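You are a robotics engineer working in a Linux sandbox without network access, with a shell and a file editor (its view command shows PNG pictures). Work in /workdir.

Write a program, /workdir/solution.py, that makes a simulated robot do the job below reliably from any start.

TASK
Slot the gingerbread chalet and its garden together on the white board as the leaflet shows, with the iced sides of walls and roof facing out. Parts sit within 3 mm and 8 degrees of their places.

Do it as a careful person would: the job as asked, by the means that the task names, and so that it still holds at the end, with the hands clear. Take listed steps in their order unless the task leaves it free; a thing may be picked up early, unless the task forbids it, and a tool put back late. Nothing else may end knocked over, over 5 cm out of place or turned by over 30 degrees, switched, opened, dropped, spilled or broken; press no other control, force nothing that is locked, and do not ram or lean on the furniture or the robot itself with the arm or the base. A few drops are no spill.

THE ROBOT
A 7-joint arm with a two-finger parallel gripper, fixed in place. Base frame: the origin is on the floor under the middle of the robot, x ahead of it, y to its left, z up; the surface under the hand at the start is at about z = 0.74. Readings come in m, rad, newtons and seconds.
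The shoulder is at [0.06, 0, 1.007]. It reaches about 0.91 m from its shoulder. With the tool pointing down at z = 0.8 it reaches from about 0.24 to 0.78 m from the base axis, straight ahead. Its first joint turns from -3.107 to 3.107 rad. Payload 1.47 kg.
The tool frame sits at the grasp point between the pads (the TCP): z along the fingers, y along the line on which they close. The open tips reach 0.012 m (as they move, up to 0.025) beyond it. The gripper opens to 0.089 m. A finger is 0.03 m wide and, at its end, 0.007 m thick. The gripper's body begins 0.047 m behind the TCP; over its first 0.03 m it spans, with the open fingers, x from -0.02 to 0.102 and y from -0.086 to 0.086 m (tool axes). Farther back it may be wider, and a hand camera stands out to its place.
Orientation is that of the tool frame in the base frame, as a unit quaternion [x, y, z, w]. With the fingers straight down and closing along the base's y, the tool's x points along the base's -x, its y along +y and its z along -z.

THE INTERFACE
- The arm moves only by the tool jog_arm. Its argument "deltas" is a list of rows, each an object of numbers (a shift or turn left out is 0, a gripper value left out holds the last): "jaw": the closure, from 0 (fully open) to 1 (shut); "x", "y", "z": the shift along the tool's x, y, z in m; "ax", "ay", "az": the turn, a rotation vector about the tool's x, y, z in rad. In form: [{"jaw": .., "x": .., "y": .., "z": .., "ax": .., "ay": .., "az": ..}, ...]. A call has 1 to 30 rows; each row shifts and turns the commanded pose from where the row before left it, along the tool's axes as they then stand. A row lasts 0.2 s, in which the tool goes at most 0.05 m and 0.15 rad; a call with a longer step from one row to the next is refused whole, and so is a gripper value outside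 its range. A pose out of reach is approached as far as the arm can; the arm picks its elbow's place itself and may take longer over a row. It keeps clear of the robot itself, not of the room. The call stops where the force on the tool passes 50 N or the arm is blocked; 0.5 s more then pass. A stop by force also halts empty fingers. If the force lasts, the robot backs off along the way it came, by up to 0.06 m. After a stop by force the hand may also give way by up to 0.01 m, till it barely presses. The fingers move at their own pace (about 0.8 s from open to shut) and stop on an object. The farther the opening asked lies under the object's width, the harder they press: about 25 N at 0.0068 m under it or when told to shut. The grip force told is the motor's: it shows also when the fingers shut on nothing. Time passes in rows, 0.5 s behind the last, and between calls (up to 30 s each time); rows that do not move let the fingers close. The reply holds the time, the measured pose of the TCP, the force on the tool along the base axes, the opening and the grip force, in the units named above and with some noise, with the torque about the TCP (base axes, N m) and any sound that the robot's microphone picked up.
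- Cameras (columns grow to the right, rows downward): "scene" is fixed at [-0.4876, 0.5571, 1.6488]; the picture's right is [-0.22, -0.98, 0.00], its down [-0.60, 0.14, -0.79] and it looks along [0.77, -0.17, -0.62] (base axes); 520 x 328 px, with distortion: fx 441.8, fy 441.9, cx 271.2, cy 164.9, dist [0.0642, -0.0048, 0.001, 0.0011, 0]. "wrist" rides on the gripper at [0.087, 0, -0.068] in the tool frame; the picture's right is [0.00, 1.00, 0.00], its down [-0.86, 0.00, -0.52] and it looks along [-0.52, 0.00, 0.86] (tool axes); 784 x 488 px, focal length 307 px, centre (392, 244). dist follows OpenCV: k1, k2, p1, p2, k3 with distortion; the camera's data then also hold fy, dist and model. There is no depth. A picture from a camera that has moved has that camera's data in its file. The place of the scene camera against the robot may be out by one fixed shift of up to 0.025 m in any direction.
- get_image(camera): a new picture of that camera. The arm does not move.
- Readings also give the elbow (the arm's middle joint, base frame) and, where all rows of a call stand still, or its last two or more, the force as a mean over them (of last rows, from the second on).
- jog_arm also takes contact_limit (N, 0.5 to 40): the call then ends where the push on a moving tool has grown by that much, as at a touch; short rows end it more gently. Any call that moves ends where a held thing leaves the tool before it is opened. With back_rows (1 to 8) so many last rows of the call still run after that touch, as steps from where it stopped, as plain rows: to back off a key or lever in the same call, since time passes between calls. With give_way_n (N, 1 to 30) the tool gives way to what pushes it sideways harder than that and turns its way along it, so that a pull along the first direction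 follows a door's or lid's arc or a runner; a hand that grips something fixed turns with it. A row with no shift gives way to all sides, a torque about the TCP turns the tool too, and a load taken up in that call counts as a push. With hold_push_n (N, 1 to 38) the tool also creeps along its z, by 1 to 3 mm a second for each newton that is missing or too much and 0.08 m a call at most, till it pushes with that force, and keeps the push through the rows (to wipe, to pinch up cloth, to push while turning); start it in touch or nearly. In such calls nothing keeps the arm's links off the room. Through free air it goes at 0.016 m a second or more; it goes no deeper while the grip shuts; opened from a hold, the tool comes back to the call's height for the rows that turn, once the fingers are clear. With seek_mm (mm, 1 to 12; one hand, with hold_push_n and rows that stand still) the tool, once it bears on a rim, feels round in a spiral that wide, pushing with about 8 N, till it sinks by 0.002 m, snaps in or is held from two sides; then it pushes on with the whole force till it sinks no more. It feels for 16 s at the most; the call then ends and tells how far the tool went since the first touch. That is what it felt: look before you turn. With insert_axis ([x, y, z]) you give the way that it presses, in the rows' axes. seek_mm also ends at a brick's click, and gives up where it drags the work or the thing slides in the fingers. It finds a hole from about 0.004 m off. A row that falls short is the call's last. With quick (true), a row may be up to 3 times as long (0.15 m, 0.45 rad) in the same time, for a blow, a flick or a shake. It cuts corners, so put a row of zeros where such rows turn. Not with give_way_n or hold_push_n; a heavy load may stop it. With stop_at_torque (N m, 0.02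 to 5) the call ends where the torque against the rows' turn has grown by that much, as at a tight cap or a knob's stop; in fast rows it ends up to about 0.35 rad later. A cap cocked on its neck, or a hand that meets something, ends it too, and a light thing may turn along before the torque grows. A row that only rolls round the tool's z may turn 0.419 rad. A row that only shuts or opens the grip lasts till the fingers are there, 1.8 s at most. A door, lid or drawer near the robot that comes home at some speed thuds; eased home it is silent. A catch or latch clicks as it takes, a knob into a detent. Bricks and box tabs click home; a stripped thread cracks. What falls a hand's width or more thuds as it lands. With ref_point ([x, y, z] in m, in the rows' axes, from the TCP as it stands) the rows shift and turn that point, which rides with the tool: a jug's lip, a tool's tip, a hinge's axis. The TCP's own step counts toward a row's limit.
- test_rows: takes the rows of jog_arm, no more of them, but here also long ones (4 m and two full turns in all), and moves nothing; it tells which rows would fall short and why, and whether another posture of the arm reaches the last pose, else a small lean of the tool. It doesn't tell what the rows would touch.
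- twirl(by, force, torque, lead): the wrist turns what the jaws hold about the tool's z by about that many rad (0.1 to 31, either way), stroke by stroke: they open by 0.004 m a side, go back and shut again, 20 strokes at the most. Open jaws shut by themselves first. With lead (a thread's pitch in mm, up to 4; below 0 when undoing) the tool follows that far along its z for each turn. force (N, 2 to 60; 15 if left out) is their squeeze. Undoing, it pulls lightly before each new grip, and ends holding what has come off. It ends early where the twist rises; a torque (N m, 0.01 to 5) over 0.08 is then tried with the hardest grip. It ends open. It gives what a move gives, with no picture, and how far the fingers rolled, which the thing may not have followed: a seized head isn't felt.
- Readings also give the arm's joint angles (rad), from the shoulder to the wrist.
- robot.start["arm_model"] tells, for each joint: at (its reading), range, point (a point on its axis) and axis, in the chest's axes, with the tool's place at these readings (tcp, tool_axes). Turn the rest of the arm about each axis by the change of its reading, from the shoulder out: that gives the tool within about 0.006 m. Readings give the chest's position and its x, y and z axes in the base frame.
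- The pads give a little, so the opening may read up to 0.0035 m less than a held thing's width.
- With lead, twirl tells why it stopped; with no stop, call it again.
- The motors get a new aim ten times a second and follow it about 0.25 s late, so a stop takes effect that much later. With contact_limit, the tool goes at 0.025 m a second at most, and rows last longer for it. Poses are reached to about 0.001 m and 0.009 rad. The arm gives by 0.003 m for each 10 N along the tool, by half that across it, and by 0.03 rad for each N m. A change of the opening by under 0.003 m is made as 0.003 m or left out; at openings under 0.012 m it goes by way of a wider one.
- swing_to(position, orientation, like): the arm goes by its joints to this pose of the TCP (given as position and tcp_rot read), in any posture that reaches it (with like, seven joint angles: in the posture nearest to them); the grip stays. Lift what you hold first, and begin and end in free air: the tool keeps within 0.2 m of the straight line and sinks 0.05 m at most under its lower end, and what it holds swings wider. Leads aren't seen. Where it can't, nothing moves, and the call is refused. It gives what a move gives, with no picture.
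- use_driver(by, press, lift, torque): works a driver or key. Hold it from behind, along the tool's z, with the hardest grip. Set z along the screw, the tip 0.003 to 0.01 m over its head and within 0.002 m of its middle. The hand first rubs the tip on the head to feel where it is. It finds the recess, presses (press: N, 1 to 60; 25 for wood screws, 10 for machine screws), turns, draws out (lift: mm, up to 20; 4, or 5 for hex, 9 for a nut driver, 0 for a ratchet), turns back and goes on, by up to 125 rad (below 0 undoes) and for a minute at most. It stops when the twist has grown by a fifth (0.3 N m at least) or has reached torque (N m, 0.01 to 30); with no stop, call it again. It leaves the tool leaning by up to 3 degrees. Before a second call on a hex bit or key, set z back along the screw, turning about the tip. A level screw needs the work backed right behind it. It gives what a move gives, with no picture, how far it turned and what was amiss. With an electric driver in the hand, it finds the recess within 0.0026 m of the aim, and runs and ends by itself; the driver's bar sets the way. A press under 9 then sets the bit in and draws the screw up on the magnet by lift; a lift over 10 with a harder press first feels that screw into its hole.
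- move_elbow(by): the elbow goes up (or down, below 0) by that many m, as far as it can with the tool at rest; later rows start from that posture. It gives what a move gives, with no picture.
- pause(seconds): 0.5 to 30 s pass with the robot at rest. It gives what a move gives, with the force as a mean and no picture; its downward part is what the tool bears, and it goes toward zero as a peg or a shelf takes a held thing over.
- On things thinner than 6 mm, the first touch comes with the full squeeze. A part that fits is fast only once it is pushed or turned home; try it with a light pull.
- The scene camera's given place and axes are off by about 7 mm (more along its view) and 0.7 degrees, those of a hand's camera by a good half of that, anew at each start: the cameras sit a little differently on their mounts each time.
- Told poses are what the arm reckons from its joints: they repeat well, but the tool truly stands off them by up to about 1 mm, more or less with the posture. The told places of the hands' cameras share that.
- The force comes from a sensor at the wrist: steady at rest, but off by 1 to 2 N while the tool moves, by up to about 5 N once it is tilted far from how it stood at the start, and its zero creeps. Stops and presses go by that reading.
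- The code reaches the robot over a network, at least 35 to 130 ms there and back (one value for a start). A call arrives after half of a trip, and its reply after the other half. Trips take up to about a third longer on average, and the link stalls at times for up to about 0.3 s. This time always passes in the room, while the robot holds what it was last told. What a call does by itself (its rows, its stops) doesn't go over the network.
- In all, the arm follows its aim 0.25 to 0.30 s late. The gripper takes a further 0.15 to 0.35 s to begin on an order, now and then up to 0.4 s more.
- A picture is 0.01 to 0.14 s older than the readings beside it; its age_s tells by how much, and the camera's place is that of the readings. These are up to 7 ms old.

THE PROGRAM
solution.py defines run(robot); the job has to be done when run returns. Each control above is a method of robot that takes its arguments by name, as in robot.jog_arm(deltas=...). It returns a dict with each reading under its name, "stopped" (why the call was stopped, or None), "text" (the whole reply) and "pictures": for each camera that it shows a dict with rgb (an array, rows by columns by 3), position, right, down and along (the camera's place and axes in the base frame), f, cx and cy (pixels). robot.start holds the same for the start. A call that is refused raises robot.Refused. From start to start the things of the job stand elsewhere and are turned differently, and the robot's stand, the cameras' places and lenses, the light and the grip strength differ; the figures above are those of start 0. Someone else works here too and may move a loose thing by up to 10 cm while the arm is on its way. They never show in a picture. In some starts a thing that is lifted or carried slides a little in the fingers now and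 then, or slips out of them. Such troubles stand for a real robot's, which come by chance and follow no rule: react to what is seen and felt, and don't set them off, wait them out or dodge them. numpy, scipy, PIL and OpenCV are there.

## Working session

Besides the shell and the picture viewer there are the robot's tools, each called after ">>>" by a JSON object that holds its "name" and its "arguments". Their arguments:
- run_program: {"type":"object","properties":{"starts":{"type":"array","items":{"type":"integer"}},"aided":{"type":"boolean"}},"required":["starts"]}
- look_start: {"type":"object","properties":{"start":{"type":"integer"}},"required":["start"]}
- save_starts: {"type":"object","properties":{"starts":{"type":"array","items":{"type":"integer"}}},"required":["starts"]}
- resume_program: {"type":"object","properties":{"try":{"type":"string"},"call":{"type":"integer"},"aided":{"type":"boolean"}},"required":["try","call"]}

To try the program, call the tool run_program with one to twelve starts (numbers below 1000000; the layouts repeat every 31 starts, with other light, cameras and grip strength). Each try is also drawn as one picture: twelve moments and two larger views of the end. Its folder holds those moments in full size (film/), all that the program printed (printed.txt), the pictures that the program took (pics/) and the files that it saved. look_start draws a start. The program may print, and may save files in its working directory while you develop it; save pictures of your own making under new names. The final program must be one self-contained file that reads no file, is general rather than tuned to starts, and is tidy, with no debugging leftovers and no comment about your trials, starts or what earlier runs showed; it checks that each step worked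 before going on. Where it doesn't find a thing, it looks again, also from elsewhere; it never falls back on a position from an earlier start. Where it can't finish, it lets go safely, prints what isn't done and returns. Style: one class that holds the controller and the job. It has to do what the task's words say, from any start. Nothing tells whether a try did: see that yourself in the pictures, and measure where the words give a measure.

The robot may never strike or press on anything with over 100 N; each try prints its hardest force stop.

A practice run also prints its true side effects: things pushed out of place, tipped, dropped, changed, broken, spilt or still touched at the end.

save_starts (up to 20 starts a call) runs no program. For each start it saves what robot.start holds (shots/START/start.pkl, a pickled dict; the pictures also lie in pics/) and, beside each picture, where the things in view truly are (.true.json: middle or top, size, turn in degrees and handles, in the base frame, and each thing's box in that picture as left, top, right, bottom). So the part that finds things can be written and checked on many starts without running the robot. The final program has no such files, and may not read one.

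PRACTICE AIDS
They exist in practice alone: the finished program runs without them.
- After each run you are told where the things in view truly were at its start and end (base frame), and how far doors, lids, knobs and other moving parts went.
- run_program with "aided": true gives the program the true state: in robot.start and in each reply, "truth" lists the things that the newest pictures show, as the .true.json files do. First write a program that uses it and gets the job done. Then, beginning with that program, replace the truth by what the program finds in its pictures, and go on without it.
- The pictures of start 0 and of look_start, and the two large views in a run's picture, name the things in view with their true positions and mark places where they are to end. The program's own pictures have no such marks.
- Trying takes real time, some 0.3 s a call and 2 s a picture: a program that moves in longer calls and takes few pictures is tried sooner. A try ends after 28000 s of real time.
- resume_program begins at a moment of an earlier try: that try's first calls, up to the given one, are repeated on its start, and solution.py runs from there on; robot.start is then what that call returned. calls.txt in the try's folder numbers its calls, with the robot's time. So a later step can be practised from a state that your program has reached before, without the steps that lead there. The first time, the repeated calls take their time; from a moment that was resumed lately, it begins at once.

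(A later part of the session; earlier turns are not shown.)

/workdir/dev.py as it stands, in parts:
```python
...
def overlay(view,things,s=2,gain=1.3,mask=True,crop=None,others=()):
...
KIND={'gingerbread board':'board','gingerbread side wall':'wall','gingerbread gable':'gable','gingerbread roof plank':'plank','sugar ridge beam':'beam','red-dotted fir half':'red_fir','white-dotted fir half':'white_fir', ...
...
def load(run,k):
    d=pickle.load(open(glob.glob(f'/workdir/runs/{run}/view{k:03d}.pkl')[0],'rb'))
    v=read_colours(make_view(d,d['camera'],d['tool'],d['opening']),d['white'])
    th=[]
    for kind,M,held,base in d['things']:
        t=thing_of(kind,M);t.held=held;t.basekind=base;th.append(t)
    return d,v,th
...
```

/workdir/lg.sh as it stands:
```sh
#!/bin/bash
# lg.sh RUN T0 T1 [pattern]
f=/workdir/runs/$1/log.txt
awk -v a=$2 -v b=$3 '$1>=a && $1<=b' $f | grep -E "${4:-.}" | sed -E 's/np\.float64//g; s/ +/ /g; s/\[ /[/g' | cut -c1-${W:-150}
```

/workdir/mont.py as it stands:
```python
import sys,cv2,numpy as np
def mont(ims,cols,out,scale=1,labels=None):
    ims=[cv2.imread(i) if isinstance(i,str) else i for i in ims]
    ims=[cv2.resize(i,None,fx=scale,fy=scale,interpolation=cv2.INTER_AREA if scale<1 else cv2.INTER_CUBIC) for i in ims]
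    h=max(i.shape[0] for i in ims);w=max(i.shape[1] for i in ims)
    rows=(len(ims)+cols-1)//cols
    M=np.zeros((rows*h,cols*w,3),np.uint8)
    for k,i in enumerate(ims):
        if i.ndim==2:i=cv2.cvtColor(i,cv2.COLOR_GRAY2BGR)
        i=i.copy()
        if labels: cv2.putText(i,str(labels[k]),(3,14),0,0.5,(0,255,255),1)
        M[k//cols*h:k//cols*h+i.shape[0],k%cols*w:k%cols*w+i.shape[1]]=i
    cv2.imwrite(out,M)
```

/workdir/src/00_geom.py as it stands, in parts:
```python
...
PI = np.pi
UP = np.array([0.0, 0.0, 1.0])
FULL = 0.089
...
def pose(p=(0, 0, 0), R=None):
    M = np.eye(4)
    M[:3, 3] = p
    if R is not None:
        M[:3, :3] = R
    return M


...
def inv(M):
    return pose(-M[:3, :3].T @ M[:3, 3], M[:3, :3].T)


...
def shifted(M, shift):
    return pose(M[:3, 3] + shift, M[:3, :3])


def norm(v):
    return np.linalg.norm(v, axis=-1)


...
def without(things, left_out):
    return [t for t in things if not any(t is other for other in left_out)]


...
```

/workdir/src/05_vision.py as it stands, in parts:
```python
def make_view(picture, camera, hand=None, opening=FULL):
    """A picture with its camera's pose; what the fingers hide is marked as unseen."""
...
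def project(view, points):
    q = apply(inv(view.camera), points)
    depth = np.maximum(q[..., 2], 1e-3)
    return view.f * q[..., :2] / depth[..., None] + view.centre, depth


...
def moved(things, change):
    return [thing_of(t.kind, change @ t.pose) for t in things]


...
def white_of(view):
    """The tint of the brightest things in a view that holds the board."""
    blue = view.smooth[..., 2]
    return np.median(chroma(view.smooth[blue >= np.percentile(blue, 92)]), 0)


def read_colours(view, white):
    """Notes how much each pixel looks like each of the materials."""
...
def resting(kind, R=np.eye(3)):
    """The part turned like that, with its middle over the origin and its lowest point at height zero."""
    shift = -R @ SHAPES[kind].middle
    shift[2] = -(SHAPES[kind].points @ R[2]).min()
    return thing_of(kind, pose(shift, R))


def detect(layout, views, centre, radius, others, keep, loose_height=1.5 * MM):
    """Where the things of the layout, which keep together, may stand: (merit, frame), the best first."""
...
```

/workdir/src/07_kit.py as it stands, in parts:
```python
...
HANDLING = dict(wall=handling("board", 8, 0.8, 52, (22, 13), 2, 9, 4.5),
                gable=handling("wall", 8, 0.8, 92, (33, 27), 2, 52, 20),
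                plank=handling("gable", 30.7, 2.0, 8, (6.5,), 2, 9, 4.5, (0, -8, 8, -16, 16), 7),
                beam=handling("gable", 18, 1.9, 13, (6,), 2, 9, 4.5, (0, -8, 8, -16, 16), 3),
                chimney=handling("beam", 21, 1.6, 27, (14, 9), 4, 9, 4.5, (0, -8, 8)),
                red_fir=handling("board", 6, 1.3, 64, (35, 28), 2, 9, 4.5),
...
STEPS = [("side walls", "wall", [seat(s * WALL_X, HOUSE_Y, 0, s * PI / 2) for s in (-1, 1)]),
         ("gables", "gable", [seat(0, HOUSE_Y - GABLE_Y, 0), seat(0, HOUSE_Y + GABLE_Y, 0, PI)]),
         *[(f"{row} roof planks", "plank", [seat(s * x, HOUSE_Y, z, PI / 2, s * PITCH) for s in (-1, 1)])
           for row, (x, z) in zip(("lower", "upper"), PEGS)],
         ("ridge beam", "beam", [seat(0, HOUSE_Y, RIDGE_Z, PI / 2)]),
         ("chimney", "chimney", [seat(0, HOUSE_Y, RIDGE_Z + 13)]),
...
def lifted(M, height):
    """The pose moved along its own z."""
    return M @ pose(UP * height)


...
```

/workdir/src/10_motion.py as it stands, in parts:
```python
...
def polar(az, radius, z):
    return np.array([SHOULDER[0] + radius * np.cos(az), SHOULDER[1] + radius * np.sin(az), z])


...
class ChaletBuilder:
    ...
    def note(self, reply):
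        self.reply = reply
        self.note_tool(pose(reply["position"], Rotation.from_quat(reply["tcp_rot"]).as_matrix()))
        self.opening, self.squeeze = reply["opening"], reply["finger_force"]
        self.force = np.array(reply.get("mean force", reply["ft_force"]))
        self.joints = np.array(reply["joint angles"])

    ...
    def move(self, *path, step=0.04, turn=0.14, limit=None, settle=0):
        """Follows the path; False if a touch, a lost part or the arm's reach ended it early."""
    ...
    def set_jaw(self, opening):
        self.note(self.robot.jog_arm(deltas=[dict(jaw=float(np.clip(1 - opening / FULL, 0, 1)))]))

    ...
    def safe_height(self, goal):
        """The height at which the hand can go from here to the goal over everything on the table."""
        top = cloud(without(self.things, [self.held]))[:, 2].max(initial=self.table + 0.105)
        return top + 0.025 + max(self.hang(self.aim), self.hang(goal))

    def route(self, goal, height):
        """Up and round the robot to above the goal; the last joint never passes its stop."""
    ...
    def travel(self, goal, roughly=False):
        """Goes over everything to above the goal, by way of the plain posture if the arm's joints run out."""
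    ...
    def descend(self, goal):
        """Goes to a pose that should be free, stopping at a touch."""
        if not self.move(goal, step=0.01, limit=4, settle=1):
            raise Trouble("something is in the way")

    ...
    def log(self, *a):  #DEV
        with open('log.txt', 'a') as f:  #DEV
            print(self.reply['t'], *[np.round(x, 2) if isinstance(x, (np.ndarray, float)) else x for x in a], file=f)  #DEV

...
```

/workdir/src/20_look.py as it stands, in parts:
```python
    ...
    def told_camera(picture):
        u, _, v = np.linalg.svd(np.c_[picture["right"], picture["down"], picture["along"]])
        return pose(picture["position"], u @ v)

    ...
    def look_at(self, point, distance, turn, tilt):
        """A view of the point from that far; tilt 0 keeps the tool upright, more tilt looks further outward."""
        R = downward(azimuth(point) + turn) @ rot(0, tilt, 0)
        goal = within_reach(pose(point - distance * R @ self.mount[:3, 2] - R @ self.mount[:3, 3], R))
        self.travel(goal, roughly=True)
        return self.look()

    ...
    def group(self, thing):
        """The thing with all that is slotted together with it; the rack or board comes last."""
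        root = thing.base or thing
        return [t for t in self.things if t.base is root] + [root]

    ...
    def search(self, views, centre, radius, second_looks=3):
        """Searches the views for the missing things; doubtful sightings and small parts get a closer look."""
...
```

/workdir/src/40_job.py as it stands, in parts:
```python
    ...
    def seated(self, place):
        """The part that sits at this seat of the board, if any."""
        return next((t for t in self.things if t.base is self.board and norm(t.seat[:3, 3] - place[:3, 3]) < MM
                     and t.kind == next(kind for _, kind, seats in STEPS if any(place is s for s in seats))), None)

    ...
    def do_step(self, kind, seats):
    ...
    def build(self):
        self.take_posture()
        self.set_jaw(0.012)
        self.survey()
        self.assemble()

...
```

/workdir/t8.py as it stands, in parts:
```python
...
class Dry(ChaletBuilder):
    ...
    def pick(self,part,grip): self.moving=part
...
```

View /workdir/runs/026_start21/film.png

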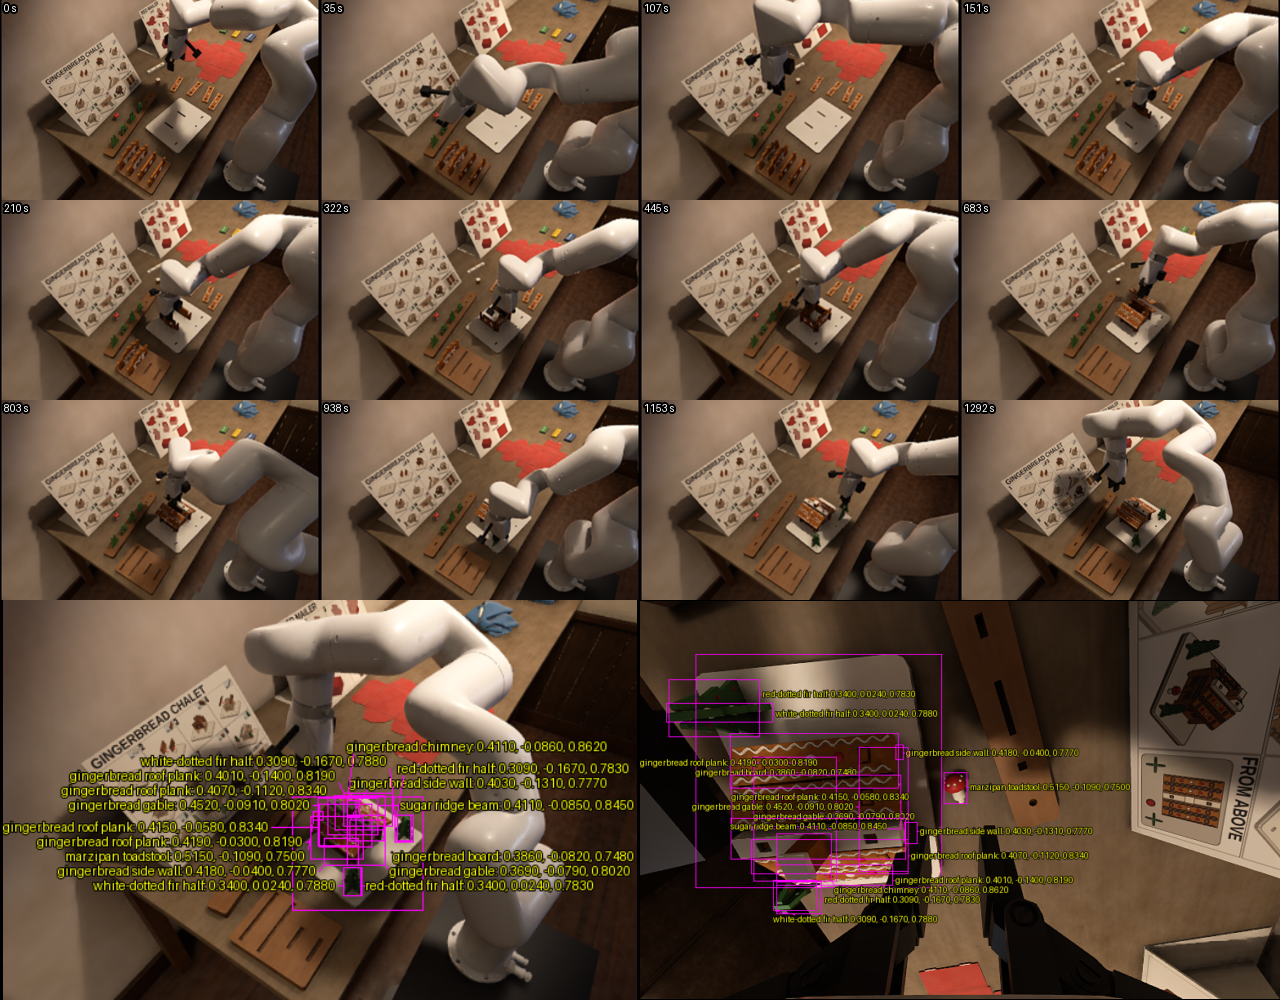

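```bash
cd /workdir
cat exp.sh; W=420 ./lg.sh 026_start4 797 800; cat > e15.py <<'E'
class X(ChaletBuilder):
    def drop(self, kind, seats, rng):
        parts = [t for t in self.things if t.kind == kind and t.base is not self.board]
        free = [p for p in seats if self.seated(p) is None]
        plans = [p for p in (self.plan(part, self.board, [free[rng.integers(len(free))]]) for part in parts) if p]
        if not plans: return
        plan = min(plans, key=lambda p: p.cost); way = HANDLING[kind]
        self.pick(plan.part, plan.grip); part = self.held
        frame = plan.base.pose @ plan.seat
        goal = lifted(frame, way.entry + 0.018) @ plan.turn @ inv(self.grip)
        phase = rng.choice(['way', 'high', 'low'], p=[.45, .25, .3])
        jaw = float(1 - (way.width + 0.001) / FULL)
        if phase == 'way':
            rows, ends = self.rows(self.route(goal, self.safe_height(goal)), 0.04, 0.14)
            k = int(len(rows) * rng.uniform(0.5, 0.85))
            if k > 20: self.robot.jog_arm(deltas=rows[:k - 10]); rows = rows[k - 10:]; k = 10
            rows[k]['jaw'] = jaw
            self.held = None
            self.note(self.robot.jog_arm(deltas=rows[:k + 4])); self.aim = self.tool.copy()
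        else:
            self.travel(goal)
            if phase == 'low': self.descend(goal)
            self.held = None
            self.set_jaw(way.width + 0.001)
        self.set_jaw(way.width + 0.008)
        self.things = without(self.things, [part])
        self.move(shifted(self.aim, UP * 0.04))
        self.set_jaw(0.012)
        self.log('DROP', kind, phase, self.tool[:3, 3])
        place = np.r_[self.tool[:2, 3], self.table + 0.03]
        for turn, tilt in ((PI / 2, 0.1), (PI, 0.0), (PI, 0.9), (1.5 * PI, 0.1)):
            self.look_at(place, 0.28, turn, tilt)
        self.log('SEEN', self.shots)

    def assemble(self):
        rng = np.random.default_rng(int(abs(self.board.pose[0, 3]) * 1e6))
        stage = int(self.board.pose[1, 3] * 1e6) % 3
        for k, (name, kind, seats) in enumerate(STEPS):
            try:
                if k < 2 or k < (2, 3, 5)[stage]: self.do_step(kind, seats)
                elif kind == 'plank':
                    for _ in range(2): self.drop(kind, seats, rng)
                elif kind in ('chimney', 'toadstool') or (kind == 'beam' and stage == 1): self.drop(kind, seats, rng)
            except (Trouble, self.robot.Refused) as e:
                self.log('TROUBLE', e); self.held = None; self.set_jaw(0.05)
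                self.move(shifted(self.aim, UP * 0.05))
def run(robot):
    X(robot).build()
E
./exp.sh e15.py
```

```text
#!/bin/bash
cd /workdir; cat src/*.py $1 > solution.py; python3 -c "import ast;ast.parse(open('solution.py').read())"
797.7 EARLY None ['out of reach, approached as far as the arm can: row 14 (row 14: joint 7 at its end (1 is at the shoulder); short by 0.009 m and 0.087 rad)'] [1.56 1.22 -1.36 0.82 -1.57 -1.48 3.06] 28.5 0.0
799.3 EARLY None ['out of reach, approached as far as the arm can: row 1 (row 1: joint 7 at its end (1 is at the shoulder); short by 0.033 m and 0.0 rad)'] [1.56 1.21 -1.36 0.81 -1.58 -1.48 3.07] 28.5 0.1
799.3 TROUBLE it found no way there; nothing moved
```

>>> {"name": "run_program", "arguments": {"starts": [0,1,5,11,14,18], "aided": true}}

```text
start 0: the program ran to its end; ended at 870 s after 646 calls; force stops 0; side effects: none; picture: runs/027_start0/film.png
truly, at the start (base frame, m): gingerbread board middle [0.462, 0.318, 0.748], turned -46.0 degrees; gingerbread side wall middle [0.201, 0.411, 0.783], turned -29.0 degrees; gingerbread gable middle [0.245, 0.49, 0.798], turned -29.0 degrees; gingerbread side wall middle [0.223, 0.45, 0.783], turned -29.0 degrees; gingerbread gable middle [0.267, 0.529, 0.798], turned -29.0 degrees; gingerbread roof plank middle [0.573, -0.007, 0.744], turned 64.0 degrees; gingerbread roof plank middle [0.553, 0.107, 0.744], turned 43.0 degrees; gingerbread roof plank middle [0.607, 0.149, 0.744], turned 47.0 degrees; gingerbread roof plank middle [0.707, 0.284, 0.744], turned 51.0 degrees; sugar ridge beam middle [0.782, 0.15, 0.746], turned 31.0 degrees; red-dotted fir half middle [0.354, 0.64, 0.789], turned -46.0 degrees; white-dotted fir half middle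 [0.402, 0.59, 0.784], turned -46.0 degrees; red-dotted fir half middle [0.451, 0.54, 0.789], turned -46.0 degrees; white-dotted fir half middle [0.5, 0.489, 0.784], turned -46.0 degrees; gingerbread chimney middle [0.428, 0.481, 0.759], turned 127.0 degrees; marzipan toadstool middle [0.643, 0.233, 0.759], turned -168.0 degrees
truly, at the end (base frame, m): gingerbread board middle [0.462, 0.318, 0.748], turned -46.0 degrees; gingerbread side wall middle [0.512, 0.302, 0.777], turned 44.0 degrees; gingerbread gable middle [0.45, 0.306, 0.802], turned -46.0 degrees; gingerbread side wall middle [0.448, 0.368, 0.777], turned -136.0 degrees; gingerbread gable middle [0.51, 0.365, 0.802], turned 134.0 degrees; gingerbread roof plank middle [0.509, 0.306, 0.837], turned 134.0 degrees; gingerbread roof plank middle [0.519, 0.296, 0.819], turned 134.0 degrees; gingerbread roof plank middle [0.441, 0.375, 0.819], turned 134.0 degrees; gingerbread roof plank middle [0.585, 0.312, 0.76], turned 149.0 degrees; sugar ridge beam middle [0.586, 0.29, 0.77], turned 130.0 degrees; red-dotted fir half middle [0.354, 0.64, 0.789], turned -46.0 degrees; white-dotted fir half middle [0.402, 0.59, 0.784], turned -46.0 degrees; red-dotted fir half middle [0.451, 0.54, 0.789], turned -46.0 degrees; white-dotted fir half middle [0.5, 0.489, 0.784], turned -46.0 degrees; gingerbread chimney middle [0.468, 0.323, 0.765], turned 44.0 degrees; marzipan toadstool middle [0.411, 0.249, 0.766], turned -151.0 degrees
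the plank is not where it was

start 1: the program ran to its end; ended at 847 s after 648 calls; force stops 0; side effects: none; picture: runs/027_start1/film.png
truly, at the start (base frame, m): gingerbread board middle [0.45, -0.08, 0.748], turned -89.0 degrees; gingerbread side wall middle [0.325, 0.159, 0.783], turned -86.0 degrees; gingerbread gable middle [0.415, 0.165, 0.798], turned -86.0 degrees; gingerbread side wall middle [0.37, 0.162, 0.783], turned -86.0 degrees; gingerbread gable middle [0.46, 0.168, 0.798], turned -86.0 degrees; gingerbread roof plank middle [0.292, -0.408, 0.744], turned 167.0 degrees; gingerbread roof plank middle [0.363, -0.336, 0.744], turned -7.0 degrees; gingerbread roof plank middle [0.29, -0.249, 0.744], turned 11.0 degrees; gingerbread roof plank middle [0.437, -0.331, 0.744], turned -166.0 degrees; sugar ridge beam middle [0.567, -0.311, 0.746], turned -2.0 degrees; red-dotted fir half middle [0.613, 0.134, 0.789], turned -89.0 degrees; white-dotted fir half middle [0.614, 0.064, 0.784], turned -89.0 degrees; red-dotted fir half middle [0.615, -0.006, 0.789], turned -89.0 degrees; white-dotted fir half middle [0.616, -0.076, 0.784], turned -89.0 degrees; gingerbread chimney middle [0.545, 0.115, 0.759], turned 111.0 degrees; marzipan toadstool middle [0.297, -0.169, 0.759], turned -85.0 degrees
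truly, at the end (base frame, m): gingerbread board middle [0.45, -0.08, 0.748], turned -89.0 degrees; gingerbread side wall middle [0.476, -0.125, 0.777], turned 1.0 degrees; gingerbread gable middle [0.434, -0.08, 0.802], turned -89.0 degrees; gingerbread side wall middle [0.475, -0.033, 0.777], turned -179.0 degrees; gingerbread gable middle [0.518, -0.078, 0.802], turned 91.0 degrees; gingerbread roof plank middle [0.473, -0.195, 0.76], turned 85.0 degrees; gingerbread roof plank middle [0.477, -0.135, 0.819], turned 91.0 degrees; gingerbread roof plank middle [0.477, -0.12, 0.837], turned 91.0 degrees; gingerbread roof plank middle [0.475, -0.023, 0.819], turned -89.0 degrees; sugar ridge beam middle [0.476, -0.081, 0.85], turned -89.0 degrees; red-dotted fir half middle [0.613, 0.134, 0.789], turned -89.0 degrees; white-dotted fir half middle [0.614, 0.064, 0.784], turned -89.0 degrees; red-dotted fir half middle [0.615, -0.006, 0.789], turned -89.0 degrees; white-dotted fir half middle [0.616, -0.076, 0.784], turned -89.0 degrees; gingerbread chimney middle [0.477, -0.148, 0.766], turned -17.0 degrees; marzipan toadstool middle [0.33, -0.135, 0.75], turned 97.0 degrees

start 5: the program ran to its end; ended at 806 s after 582 calls; force stops 0; side effects: none; picture: runs/027_start5/film.png
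truly, at the start (base frame, m): gingerbread board middle [0.315, 0.336, 0.748], turned -48.0 degrees; gingerbread side wall middle [0.075, 0.482, 0.783], turned -46.0 degrees; gingerbread gable middle [0.14, 0.544, 0.798], turned -46.0 degrees; gingerbread side wall middle [0.108, 0.513, 0.783], turned -46.0 degrees; gingerbread gable middle [0.173, 0.575, 0.798], turned -46.0 degrees; gingerbread roof plank middle [0.398, 0.08, 0.744], turned -152.0 degrees; gingerbread roof plank middle [0.465, 0.114, 0.744], turned 42.0 degrees; gingerbread roof plank middle [0.499, 0.173, 0.744], turned 49.0 degrees; gingerbread roof plank middle [0.535, 0.231, 0.744], turned 43.0 degrees; sugar ridge beam middle [0.676, 0.245, 0.746], turned -16.0 degrees; red-dotted fir half middle [0.278, 0.632, 0.789], turned -45.0 degrees; white-dotted fir half middle [0.327, 0.583, 0.784], turned -45.0 degrees; red-dotted fir half middle [0.377, 0.533, 0.789], turned -45.0 degrees; white-dotted fir half middle [0.426, 0.483, 0.784], turned -45.0 degrees; gingerbread chimney middle [0.562, 0.262, 0.759], turned 9.0 degrees; marzipan toadstool middle [0.343, 0.646, 0.759], turned 14.0 degrees
truly, at the end (base frame, m): gingerbread board middle [0.315, 0.336, 0.748], turned -48.0 degrees; gingerbread side wall middle [0.303, 0.387, 0.777], turned -138.0 degrees; gingerbread gable middle [0.303, 0.325, 0.802], turned -48.0 degrees; gingerbread side wall middle [0.365, 0.319, 0.777], turned 41.0 degrees; gingerbread gable middle [0.366, 0.381, 0.802], turned 132.0 degrees; gingerbread roof plank middle [0.384, 0.288, 0.795], turned -20.0 degrees; gingerbread roof plank middle [0.399, 0.195, 0.756], turned 92.0 degrees; gingerbread roof plank middle [0.436, 0.236, 0.752], turned 142.0 degrees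; gingerbread roof plank middle [0.47, 0.282, 0.765], turned 7.0 degrees; sugar ridge beam middle [0.676, 0.245, 0.746], turned -16.0 degrees; red-dotted fir half middle [0.278, 0.632, 0.789], turned -45.0 degrees; white-dotted fir half middle [0.327, 0.583, 0.784], turned -45.0 degrees; red-dotted fir half middle [0.377, 0.533, 0.789], turned -45.0 degrees; white-dotted fir half middle [0.426, 0.483, 0.784], turned -45.0 degrees; gingerbread chimney middle [0.322, 0.371, 0.766], turned 41.0 degrees; marzipan toadstool middle [0.285, 0.262, 0.766], turned -51.0 degrees

start 11: the program ran to its end; ended at 851 s after 616 calls; force stops 0; side effects: none; picture: runs/027_start11/film.png
truly, at the start (base frame, m): gingerbread board middle [0.364, 0.322, 0.748], turned -45.0 degrees; gingerbread side wall middle [0.135, 0.412, 0.783], turned -48.0 degrees; gingerbread gable middle [0.202, 0.473, 0.798], turned -48.0 degrees; gingerbread side wall middle [0.168, 0.442, 0.783], turned -48.0 degrees; gingerbread gable middle [0.235, 0.503, 0.798], turned -48.0 degrees; gingerbread roof plank middle [0.487, 0.042, 0.744], turned 46.0 degrees; gingerbread roof plank middle [0.646, 0.302, 0.744], turned 137.0 degrees; gingerbread roof plank middle [0.515, 0.156, 0.744], turned 48.0 degrees; gingerbread roof plank middle [0.579, 0.21, 0.744], turned 36.0 degrees; sugar ridge beam middle [0.718, 0.208, 0.746], turned 49.0 degrees; red-dotted fir half middle [0.319, 0.619, 0.789], turned -44.0 degrees; white-dotted fir half middle [0.37, 0.571, 0.784], turned -44.0 degrees; red-dotted fir half middle [0.42, 0.522, 0.789], turned -44.0 degrees; white-dotted fir half middle [0.47, 0.474, 0.784], turned -44.0 degrees; gingerbread chimney middle [0.572, 0.09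, 0.759], turned 36.0 degrees; marzipan toadstool middle [0.223, 0.289, 0.759], turned 60.0 degrees
truly, at the end (base frame, m): gingerbread board middle [0.364, 0.322, 0.748], turned -45.0 degrees; gingerbread side wall middle [0.349, 0.372, 0.777], turned -135.0 degrees; gingerbread gable middle [0.352, 0.31, 0.802], turned -45.0 degrees; gingerbread side wall middle [0.414, 0.307, 0.777], turned 45.0 degrees; gingerbread gable middle [0.411, 0.37, 0.802], turned 135.0 degrees; gingerbread roof plank middle [0.353, 0.37, 0.837], turned 135.0 degrees; gingerbread roof plank middle [0.424, 0.297, 0.826], turned 135.0 degrees; gingerbread roof plank middle [0.421, 0.301, 0.819], turned 135.0 degrees; gingerbread roof plank middle [0.342, 0.379, 0.819], turned -45.0 degrees; sugar ridge beam middle [0.504, 0.301, 0.762], turned 132.0 degrees; red-dotted fir half middle [0.319, 0.619, 0.789], turned -44.0 degrees; white-dotted fir half middle [0.37, 0.571, 0.784], turned -44.0 degrees; red-dotted fir half middle [0.42, 0.522, 0.789], turned -44.0 degrees; white-dotted fir half middle [0.47, 0.474, 0.784], turned -44.0 degrees; marzipan toadstool middle [0.327, 0.261, 0.766], turned -107.0 degrees; wall holder middle [0.185, 0.457, 0.751], turned -48.0 degrees
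the plank is not where it was

start 14: the program ran to its end; ended at 764 s after 556 calls; force stops 0; side effects: none; picture: runs/027_start14/film.png
truly, at the start (base frame, m): gingerbread board middle [0.443, 0.076, 0.748], turned -89.0 degrees; gingerbread side wall middle [0.386, 0.325, 0.783], turned -86.0 degrees; gingerbread gable middle [0.475, 0.331, 0.798], turned -86.0 degrees; gingerbread side wall middle [0.431, 0.328, 0.783], turned -86.0 degrees; gingerbread gable middle [0.52, 0.334, 0.798], turned -86.0 degrees; gingerbread roof plank middle [0.304, -0.139, 0.744], turned 2.0 degrees; gingerbread roof plank middle [0.426, -0.139, 0.744], turned 3.0 degrees; gingerbread roof plank middle [0.577, -0.273, 0.744], turned -25.0 degrees; gingerbread roof plank middle [0.492, -0.15, 0.744], turned -1.0 degrees; sugar ridge beam middle [0.667, -0.123, 0.746], turned 1.0 degrees; red-dotted fir half middle [0.609, 0.324, 0.789], turned -82.0 degrees; white-dotted fir half middle [0.619, 0.255, 0.784], turned -82.0 degrees; red-dotted fir half middle [0.628, 0.186, 0.789], turned -82.0 degrees; white-dotted fir half middle [0.638, 0.116, 0.784], turned -82.0 degrees; gingerbread chimney middle [0.261, 0.022, 0.759], turned -140.0 degrees; marzipan toadstool middle [0.293, -0.042, 0.759], turned 90.0 degrees
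truly, at the end (base frame, m): gingerbread board middle [0.443, 0.076, 0.748], turned -89.0 degrees; gingerbread side wall middle [0.466, 0.123, 0.777], turned -178.0 degrees; gingerbread gable middle [0.426, 0.075, 0.802], turned -88.0 degrees; gingerbread side wall middle [0.468, 0.031, 0.777], turned 2.0 degrees; gingerbread gable middle [0.509, 0.078, 0.802], turned 91.0 degrees; gingerbread roof plank middle [0.468, 0.038, 0.835], turned -88.0 degrees; gingerbread roof plank middle [0.465, 0.155, 0.76], turned 90.0 degrees; gingerbread roof plank middle [0.471, -0.011, 0.76], turned 83.0 degrees; gingerbread roof plank middle [0.517, -0.021, 0.768], turned 135.0 degrees; sugar ridge beam middle [0.667, -0.123, 0.746], turned 1.0 degrees; white-dotted fir half middle [0.619, 0.255, 0.784], turned -82.0 degrees; red-dotted fir half middle [0.628, 0.186, 0.789], turned -82.0 degrees; white-dotted fir half middle [0.638, 0.116, 0.784], turned -82.0 degrees; gingerbread chimney middle [0.406, 0.058, 0.766], turned 136.0 degrees; marzipan toadstool middle [0.372, 0.038, 0.766], turned -32.0 degrees; wall holder middle [0.453, 0.33, 0.751], turned -86.0 degrees

start 18: the program crashed; ended at 8 s after 6 calls; force stops 0; side effects: none; picture: runs/027_start18/film.png
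truly, at the start (base frame, m): gingerbread board middle [0.325, 0.299, 0.748], turned -52.0 degrees; gingerbread side wall middle [0.098, 0.424, 0.783], turned -44.0 degrees; gingerbread gable middle [0.161, 0.489, 0.798], turned -44.0 degrees; gingerbread side wall middle [0.129, 0.457, 0.783], turned -44.0 degrees; gingerbread gable middle [0.192, 0.521, 0.798], turned -44.0 degrees; gingerbread roof plank middle [0.45, 0.052, 0.744], turned 43.0 degrees; gingerbread roof plank middle [0.481, 0.098, 0.744], turned 43.0 degrees; gingerbread roof plank middle [0.523, 0.156, 0.744], turned 50.0 degrees; gingerbread roof plank middle [0.683, 0.3, 0.744], turned 39.0 degrees; sugar ridge beam middle [0.588, 0.22, 0.746], turned 10.0 degrees; red-dotted fir half middle [0.284, 0.64, 0.789], turned -47.0 degrees; white-dotted fir half middle [0.332, 0.589, 0.784], turned -47.0 degrees; red-dotted fir half middle [0.379, 0.538, 0.789], turned -47.0 degrees; white-dotted fir half middle [0.427, 0.487, 0.784], turned -47.0 degrees; gingerbread chimney middle [0.591, 0.393, 0.759], turned -171.0 degrees; marzipan toadstool middle [0.258, 0.204, 0.759], turned -178.0 degrees
truly, at the end (base frame, m): gingerbread board middle [0.325, 0.299, 0.748], turned -52.0 degrees; gingerbread side wall middle [0.098, 0.424, 0.783], turned -44.0 degrees; gingerbread gable middle [0.161, 0.489, 0.798], turned -44.0 degrees; gingerbread side wall middle [0.129, 0.457, 0.783], turned -44.0 degrees; gingerbread gable middle [0.192, 0.521, 0.798], turned -44.0 degrees; gingerbread roof plank middle [0.45, 0.052, 0.744], turned 43.0 degrees; gingerbread roof plank middle [0.481, 0.098, 0.744], turned 43.0 degrees; gingerbread roof plank middle [0.523, 0.156, 0.744], turned 50.0 degrees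; gingerbread roof plank middle [0.683, 0.3, 0.744], turned 39.0 degrees; sugar ridge beam middle [0.588, 0.22, 0.746], turned 10.0 degrees; red-dotted fir half middle [0.284, 0.64, 0.789], turned -47.0 degrees; white-dotted fir half middle [0.332, 0.589, 0.784], turned -47.0 degrees; red-dotted fir half middle [0.379, 0.538, 0.789], turned -47.0 degrees; white-dotted fir half middle [0.427, 0.487, 0.784], turned -47.0 degrees; gingerbread chimney middle [0.591, 0.393, 0.759], turned -171.0 degrees; marzipan toadstool middle [0.258, 0.204, 0.759], turned -178.0 degrees
Traceback (most recent call last):
  File "solution.py", line 1661, in run
    X(robot).build()
    ~~~~~~~~~~~~~~^^
  File "solution.py", line 1591, in build
    self.survey()
    ~~~~~~~~~~~^^
  File "solution.py", line 1060, in survey
    views = [self.find_board()]
             ~~~~~~~~~~~~~~~^^
  File "solution.py", line 1029, in find_board
    raise Trouble("the board is not where it was seen")
<run_path>.Trouble: the board is not where it was seen
```

```bash
cd /workdir && cat > drops.py <<'E'
exec(open('/workdir/dev.py').read())
import re
def cases():
    out=[]
    for s in (0,1,5,11,14):
        run=f'027_start{s}'
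        for l in open(f'runs/{run}/log.txt'):
            w=l.split()
            if w[1]=='DROP': kind,phase=w[2],w[3];tool=np.array(re.search(r'\[(.*?)\]',l).group(1).split(),float)
            if w[1]=='SEEN': out.append(Record(run=run,kind=kind,phase=phase,tool=tool,ks=list(range(int(w[2])-3,int(w[2])+1))))
    return out
def new_truth(c):
    d0=load(c.run,c.ks[0]-1)[0];old=[]
    for k in range(1,c.ks[0]):
        old+=[t['centre'] for t in pickle.load(open(f'runs/{c.run}/view{k:03d}.pkl','rb'))['truth'] if KIND.get(t['name'])==c.kind]
    for k in c.ks:
        for t in load(c.run,k)[0]['truth']:
            if KIND.get(t['name'])==c.kind and norm(np.array(old)-t['centre']).min()>0.0015: return t
if __name__=='__main__':
    ims=[];C=cases()
    for i,c in enumerate(C):
        t=new_truth(c);c.truth=t
        print(i,c.run[4:],c.kind,c.phase,c.ks[0],t and (t['centre'],t['tilt'],t['yaw']))
        p=np.array(t['centre']) if t else np.r_[c.tool[:2],.78]
        d,v,th=load(c.run,c.ks[1]);uv=project(v,p)[0]
        ims.append(cv2.resize(cv2.getRectSubPix(np.clip(v.rgb[...,::-1]*1.4,0,255).astype(np.uint8),(200,170),tuple(map(float,uv))),None,fx=1.1,fy=1.1))
    pickle.dump([vars(c) for c in C],open('cases.pkl','wb'))
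    mont(ims,7,'/workdir/v/a.png',1,labels=list(range(len(C))))
E
python3 drops.py; cat runs/027_start18/log.txt
```

```text
0 start0 plank high 60 ([0.509, 0.306, 0.837], 29, 134.0)
1 start0 plank way 66 ([0.585, 0.312, 0.76], 0, 149.0)
2 start0 beam way 72 ([0.586, 0.29, 0.77], 0, 130.0)
3 start0 chimney low 78 ([0.468, 0.323, 0.765], 87, 44.0)
4 start0 toadstool low 84 ([0.411, 0.249, 0.766], 73, -151.0)
5 start1 plank low 55 ([0.477, -0.12, 0.837], 30, 91.0)
6 start1 plank low 61 ([0.473, -0.195, 0.76], 180, 85.0)
7 start1 beam low 67 ([0.476, -0.081, 0.851], 21, -89.0)
8 start1 chimney high 73 ([0.477, -0.148, 0.766], 86, -17.0)
9 start1 toadstool way 79 ([0.33, -0.135, 0.75], 73, 97.0)
10 start5 plank way 41 ([0.387, 0.293, 0.797], 145, -17.0)
11 start5 plank way 47 ([0.384, 0.292, 0.796], 146, -21.0)
12 start5 plank way 53 ([0.384, 0.288, 0.795], 147, -20.0)
13 start5 plank way 59 ([0.399, 0.195, 0.756], 168, 92.0)
14 start5 chimney low 65 ([0.322, 0.371, 0.766], 86, 41.0)
15 start5 toadstool low 71 ([0.285, 0.262, 0.766], 0, -51.0)
16 start11 plank way 58 ([0.411, 0.311, 0.837], 29, 135.0)
17 start11 plank low 64 ([0.353, 0.369, 0.837], 30, 135.0)
18 start11 beam way 70 ([0.504, 0.301, 0.762], 180, 132.0)
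19 start11 chimney way 76 ([0.452, 0.293, 0.769], 61, -38.0)
20 start11 toadstool low 82 ([0.327, 0.261, 0.766], 73, -107.0)
21 start14 plank high 41 ([0.471, -0.011, 0.76], 180, 83.0)
22 start14 plank high 47 ([0.465, 0.154, 0.76], 180, 89.0)
23 start14 plank way 53 ([0.517, -0.021, 0.768], 180, 135.0)
24 start14 plank high 59 ([0.468, 0.038, 0.835], 52, -88.0)
25 start14 chimney way 65 ([0.406, 0.058, 0.766], 86, 136.0)
26 start14 toadstool low 71 ([0.372, 0.038, 0.766], 0, -32.0)
3.8 POSTURE [ 1.22 -0.2   0.05  1.96  0.01  1.38 -0.01]
8.2 view 1
```

View /workdir/v/a.png

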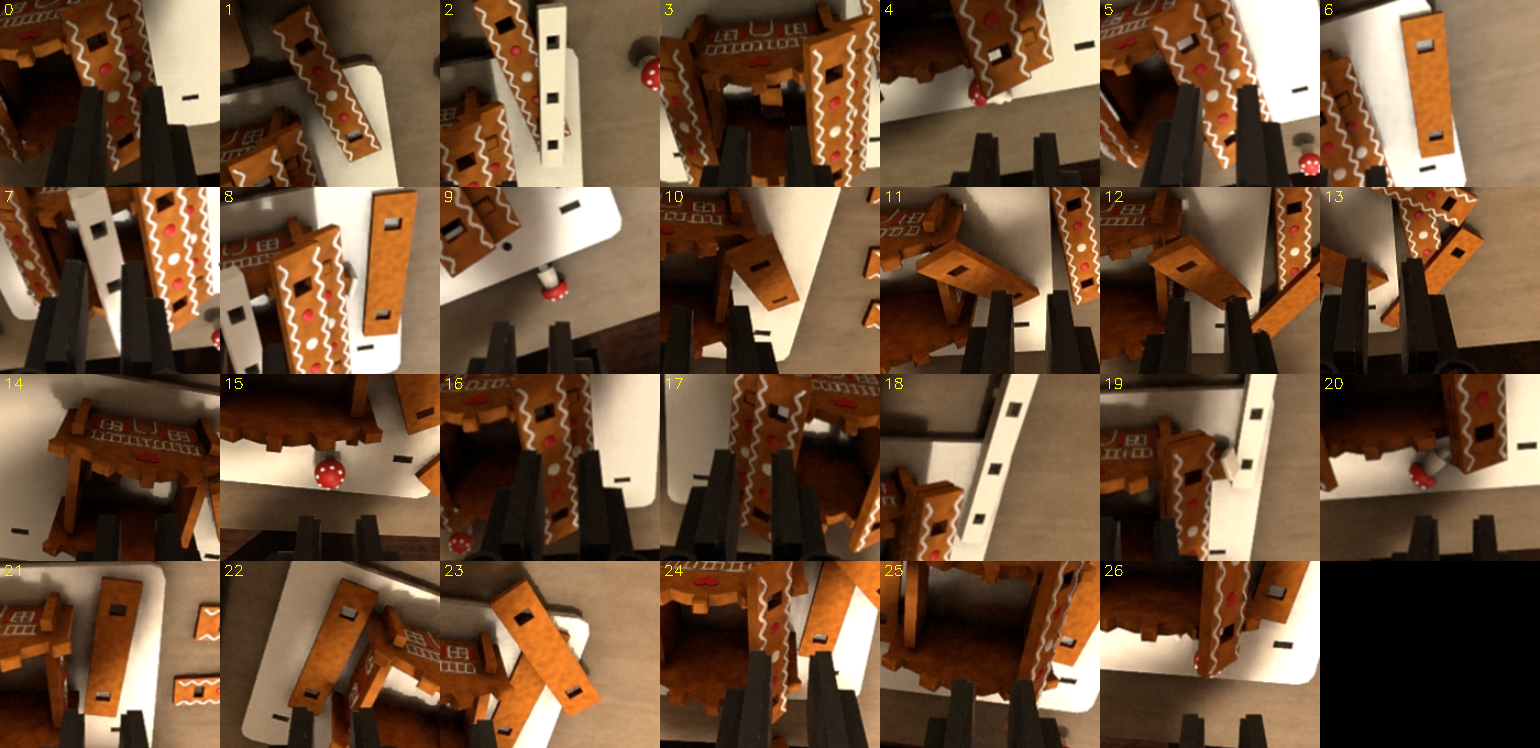

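```bash
cd /workdir
ls runs/027_start18/pics; cat > t14.py <<'E'
exec(open('/workdir/dev.py').read())
import json
from PIL import Image
def pic(f):
    d=json.load(open(f[:-4]+'.json'));d['rgb']=np.array(Image.open(f).convert('RGB'));return d
fs=sorted(glob.glob('runs/027_start18/pics/*.png'));print(fs)
ims=[]
for f in fs[-2:]:
    P=pic(f);v=make_view(P,ChaletBuilder.told_camera(P));ims.append(cv2.resize(v.rgb[...,::-1],(650,410)))
    if 'scene' in f: print([(round(m,2),F[:3,3]) for m,F in detect([resting("board")],[read_colours(v,white_of(v))],polar(0,0,.74),.75,[],4,.01)])
mont(ims,2,'v/a.png',1)
E
python3 t14.py; python3 -c "
import pickle;d=pickle.load(open('/workdir/shots/0/start.pkl','rb'));print(d['arm_model'])"
```

```text
000_scene.json
000_scene.png
000_wrist.json
000_wrist.png
005_scene.json
005_scene.png
007_wrist.json
007_wrist.png
['runs/027_start18/pics/000_scene.png', 'runs/027_start18/pics/000_wrist.png', 'runs/027_start18/pics/005_scene.png', 'runs/027_start18/pics/007_wrist.png']
[(np.float64(0.57), array([0.33, 0.28, 0.76])), (np.float64(0.18), array([0.36, 0.25, 0.75])), (np.float64(0.16), array([0.33, 0.26, 0.71])), (np.float64(0.05), array([-0.2 ,  0.11,  0.75]))]
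{'at': [1.61146, -0.71489, -1.13551, 2.19283, -0.65345, 1.3549, -2.38552], 'range': [[-3.05433, 3.05433], [-2.02458, 2.05949], [-3.05433, 3.05433], [-0.05236, 3.15905], [-3.05433, 3.05433], [-1.65806, 3.10669], [-3.05433, 3.05433]], 'point': [[0.06, 0.0, 0.0], [0.06, 0.0, 0.0], [0.0678, -0.1919, 0.2213], [0.1147, -0.1733, 0.2358], [0.4, 0.0311, 0.2221], [0.4, 0.0311, 0.2221], [0.4551, 0.0832, 0.125]], 'axis': [[0.0, 0.0, 1.0], [-0.9992, -0.0407, 0.0], [0.0267, -0.655, 0.7552], [-0.4492, 0.667, 0.5944], [0.7102, 0.6703, -0.2153], [-0.6862, 0.7274, 0.001], [-0.0015, 0.0, -1.0]], 'slides': [False, False, False, False, False, False, False], 'tcp': [0.4549, 0.0832, -0.0248], 'tool_axes': [[-1.0, -0.0002, 0.0015], [-0.0002, 1.0, 0.0], [-0.0015, 0.0, -1.0]]}
```

View /workdir/v/a.png

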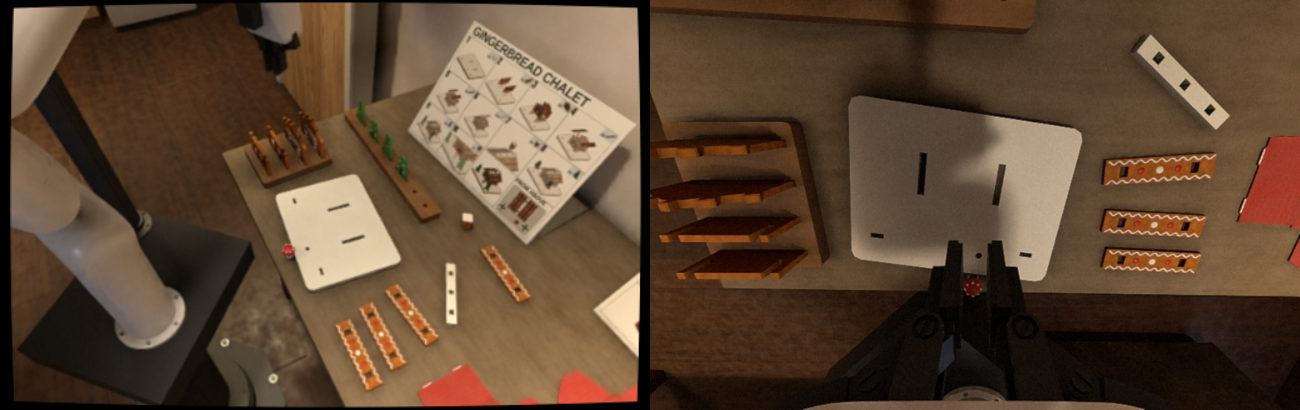

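```bash
cd /workdir && cat > t14.py <<'E'
exec(open('/workdir/dev.py').read())
d,v,th=load('027_start18',1)
print(d['white'],white_of(v))
lay=[resting('board')]
for c in ([.33,.28,.76],[.33,.28,.74]):
    print([(round(m,2),F[:3,3]) for m,F in detect(lay,[v],np.array(c),.15,[],3,.01)])
F=detect(lay,[v],np.array(c),.15,[],3,.01)[0][1]
mont([overlay(v,moved(lay,F),1),(np.clip(v.looks[...,[1,4,0]],0,1)*255).astype(np.uint8)],2,'v/a.png',1)
E
python3 t14.py
```

```text
[0.13 0.18] [0.13 0.18]
[(np.float64(0.2), array([0.33, 0.28, 0.76])), (np.float64(0.02), array([0.33, 0.28, 0.76])), (np.float64(0.02), array([0.33, 0.3 , 0.76]))]
[(np.float64(0.4), array([0.32, 0.3 , 0.73])), (np.float64(0.05), array([0.33, 0.24, 0.73])), (np.float64(0.02), array([0.31, 0.27, 0.74]))]
```

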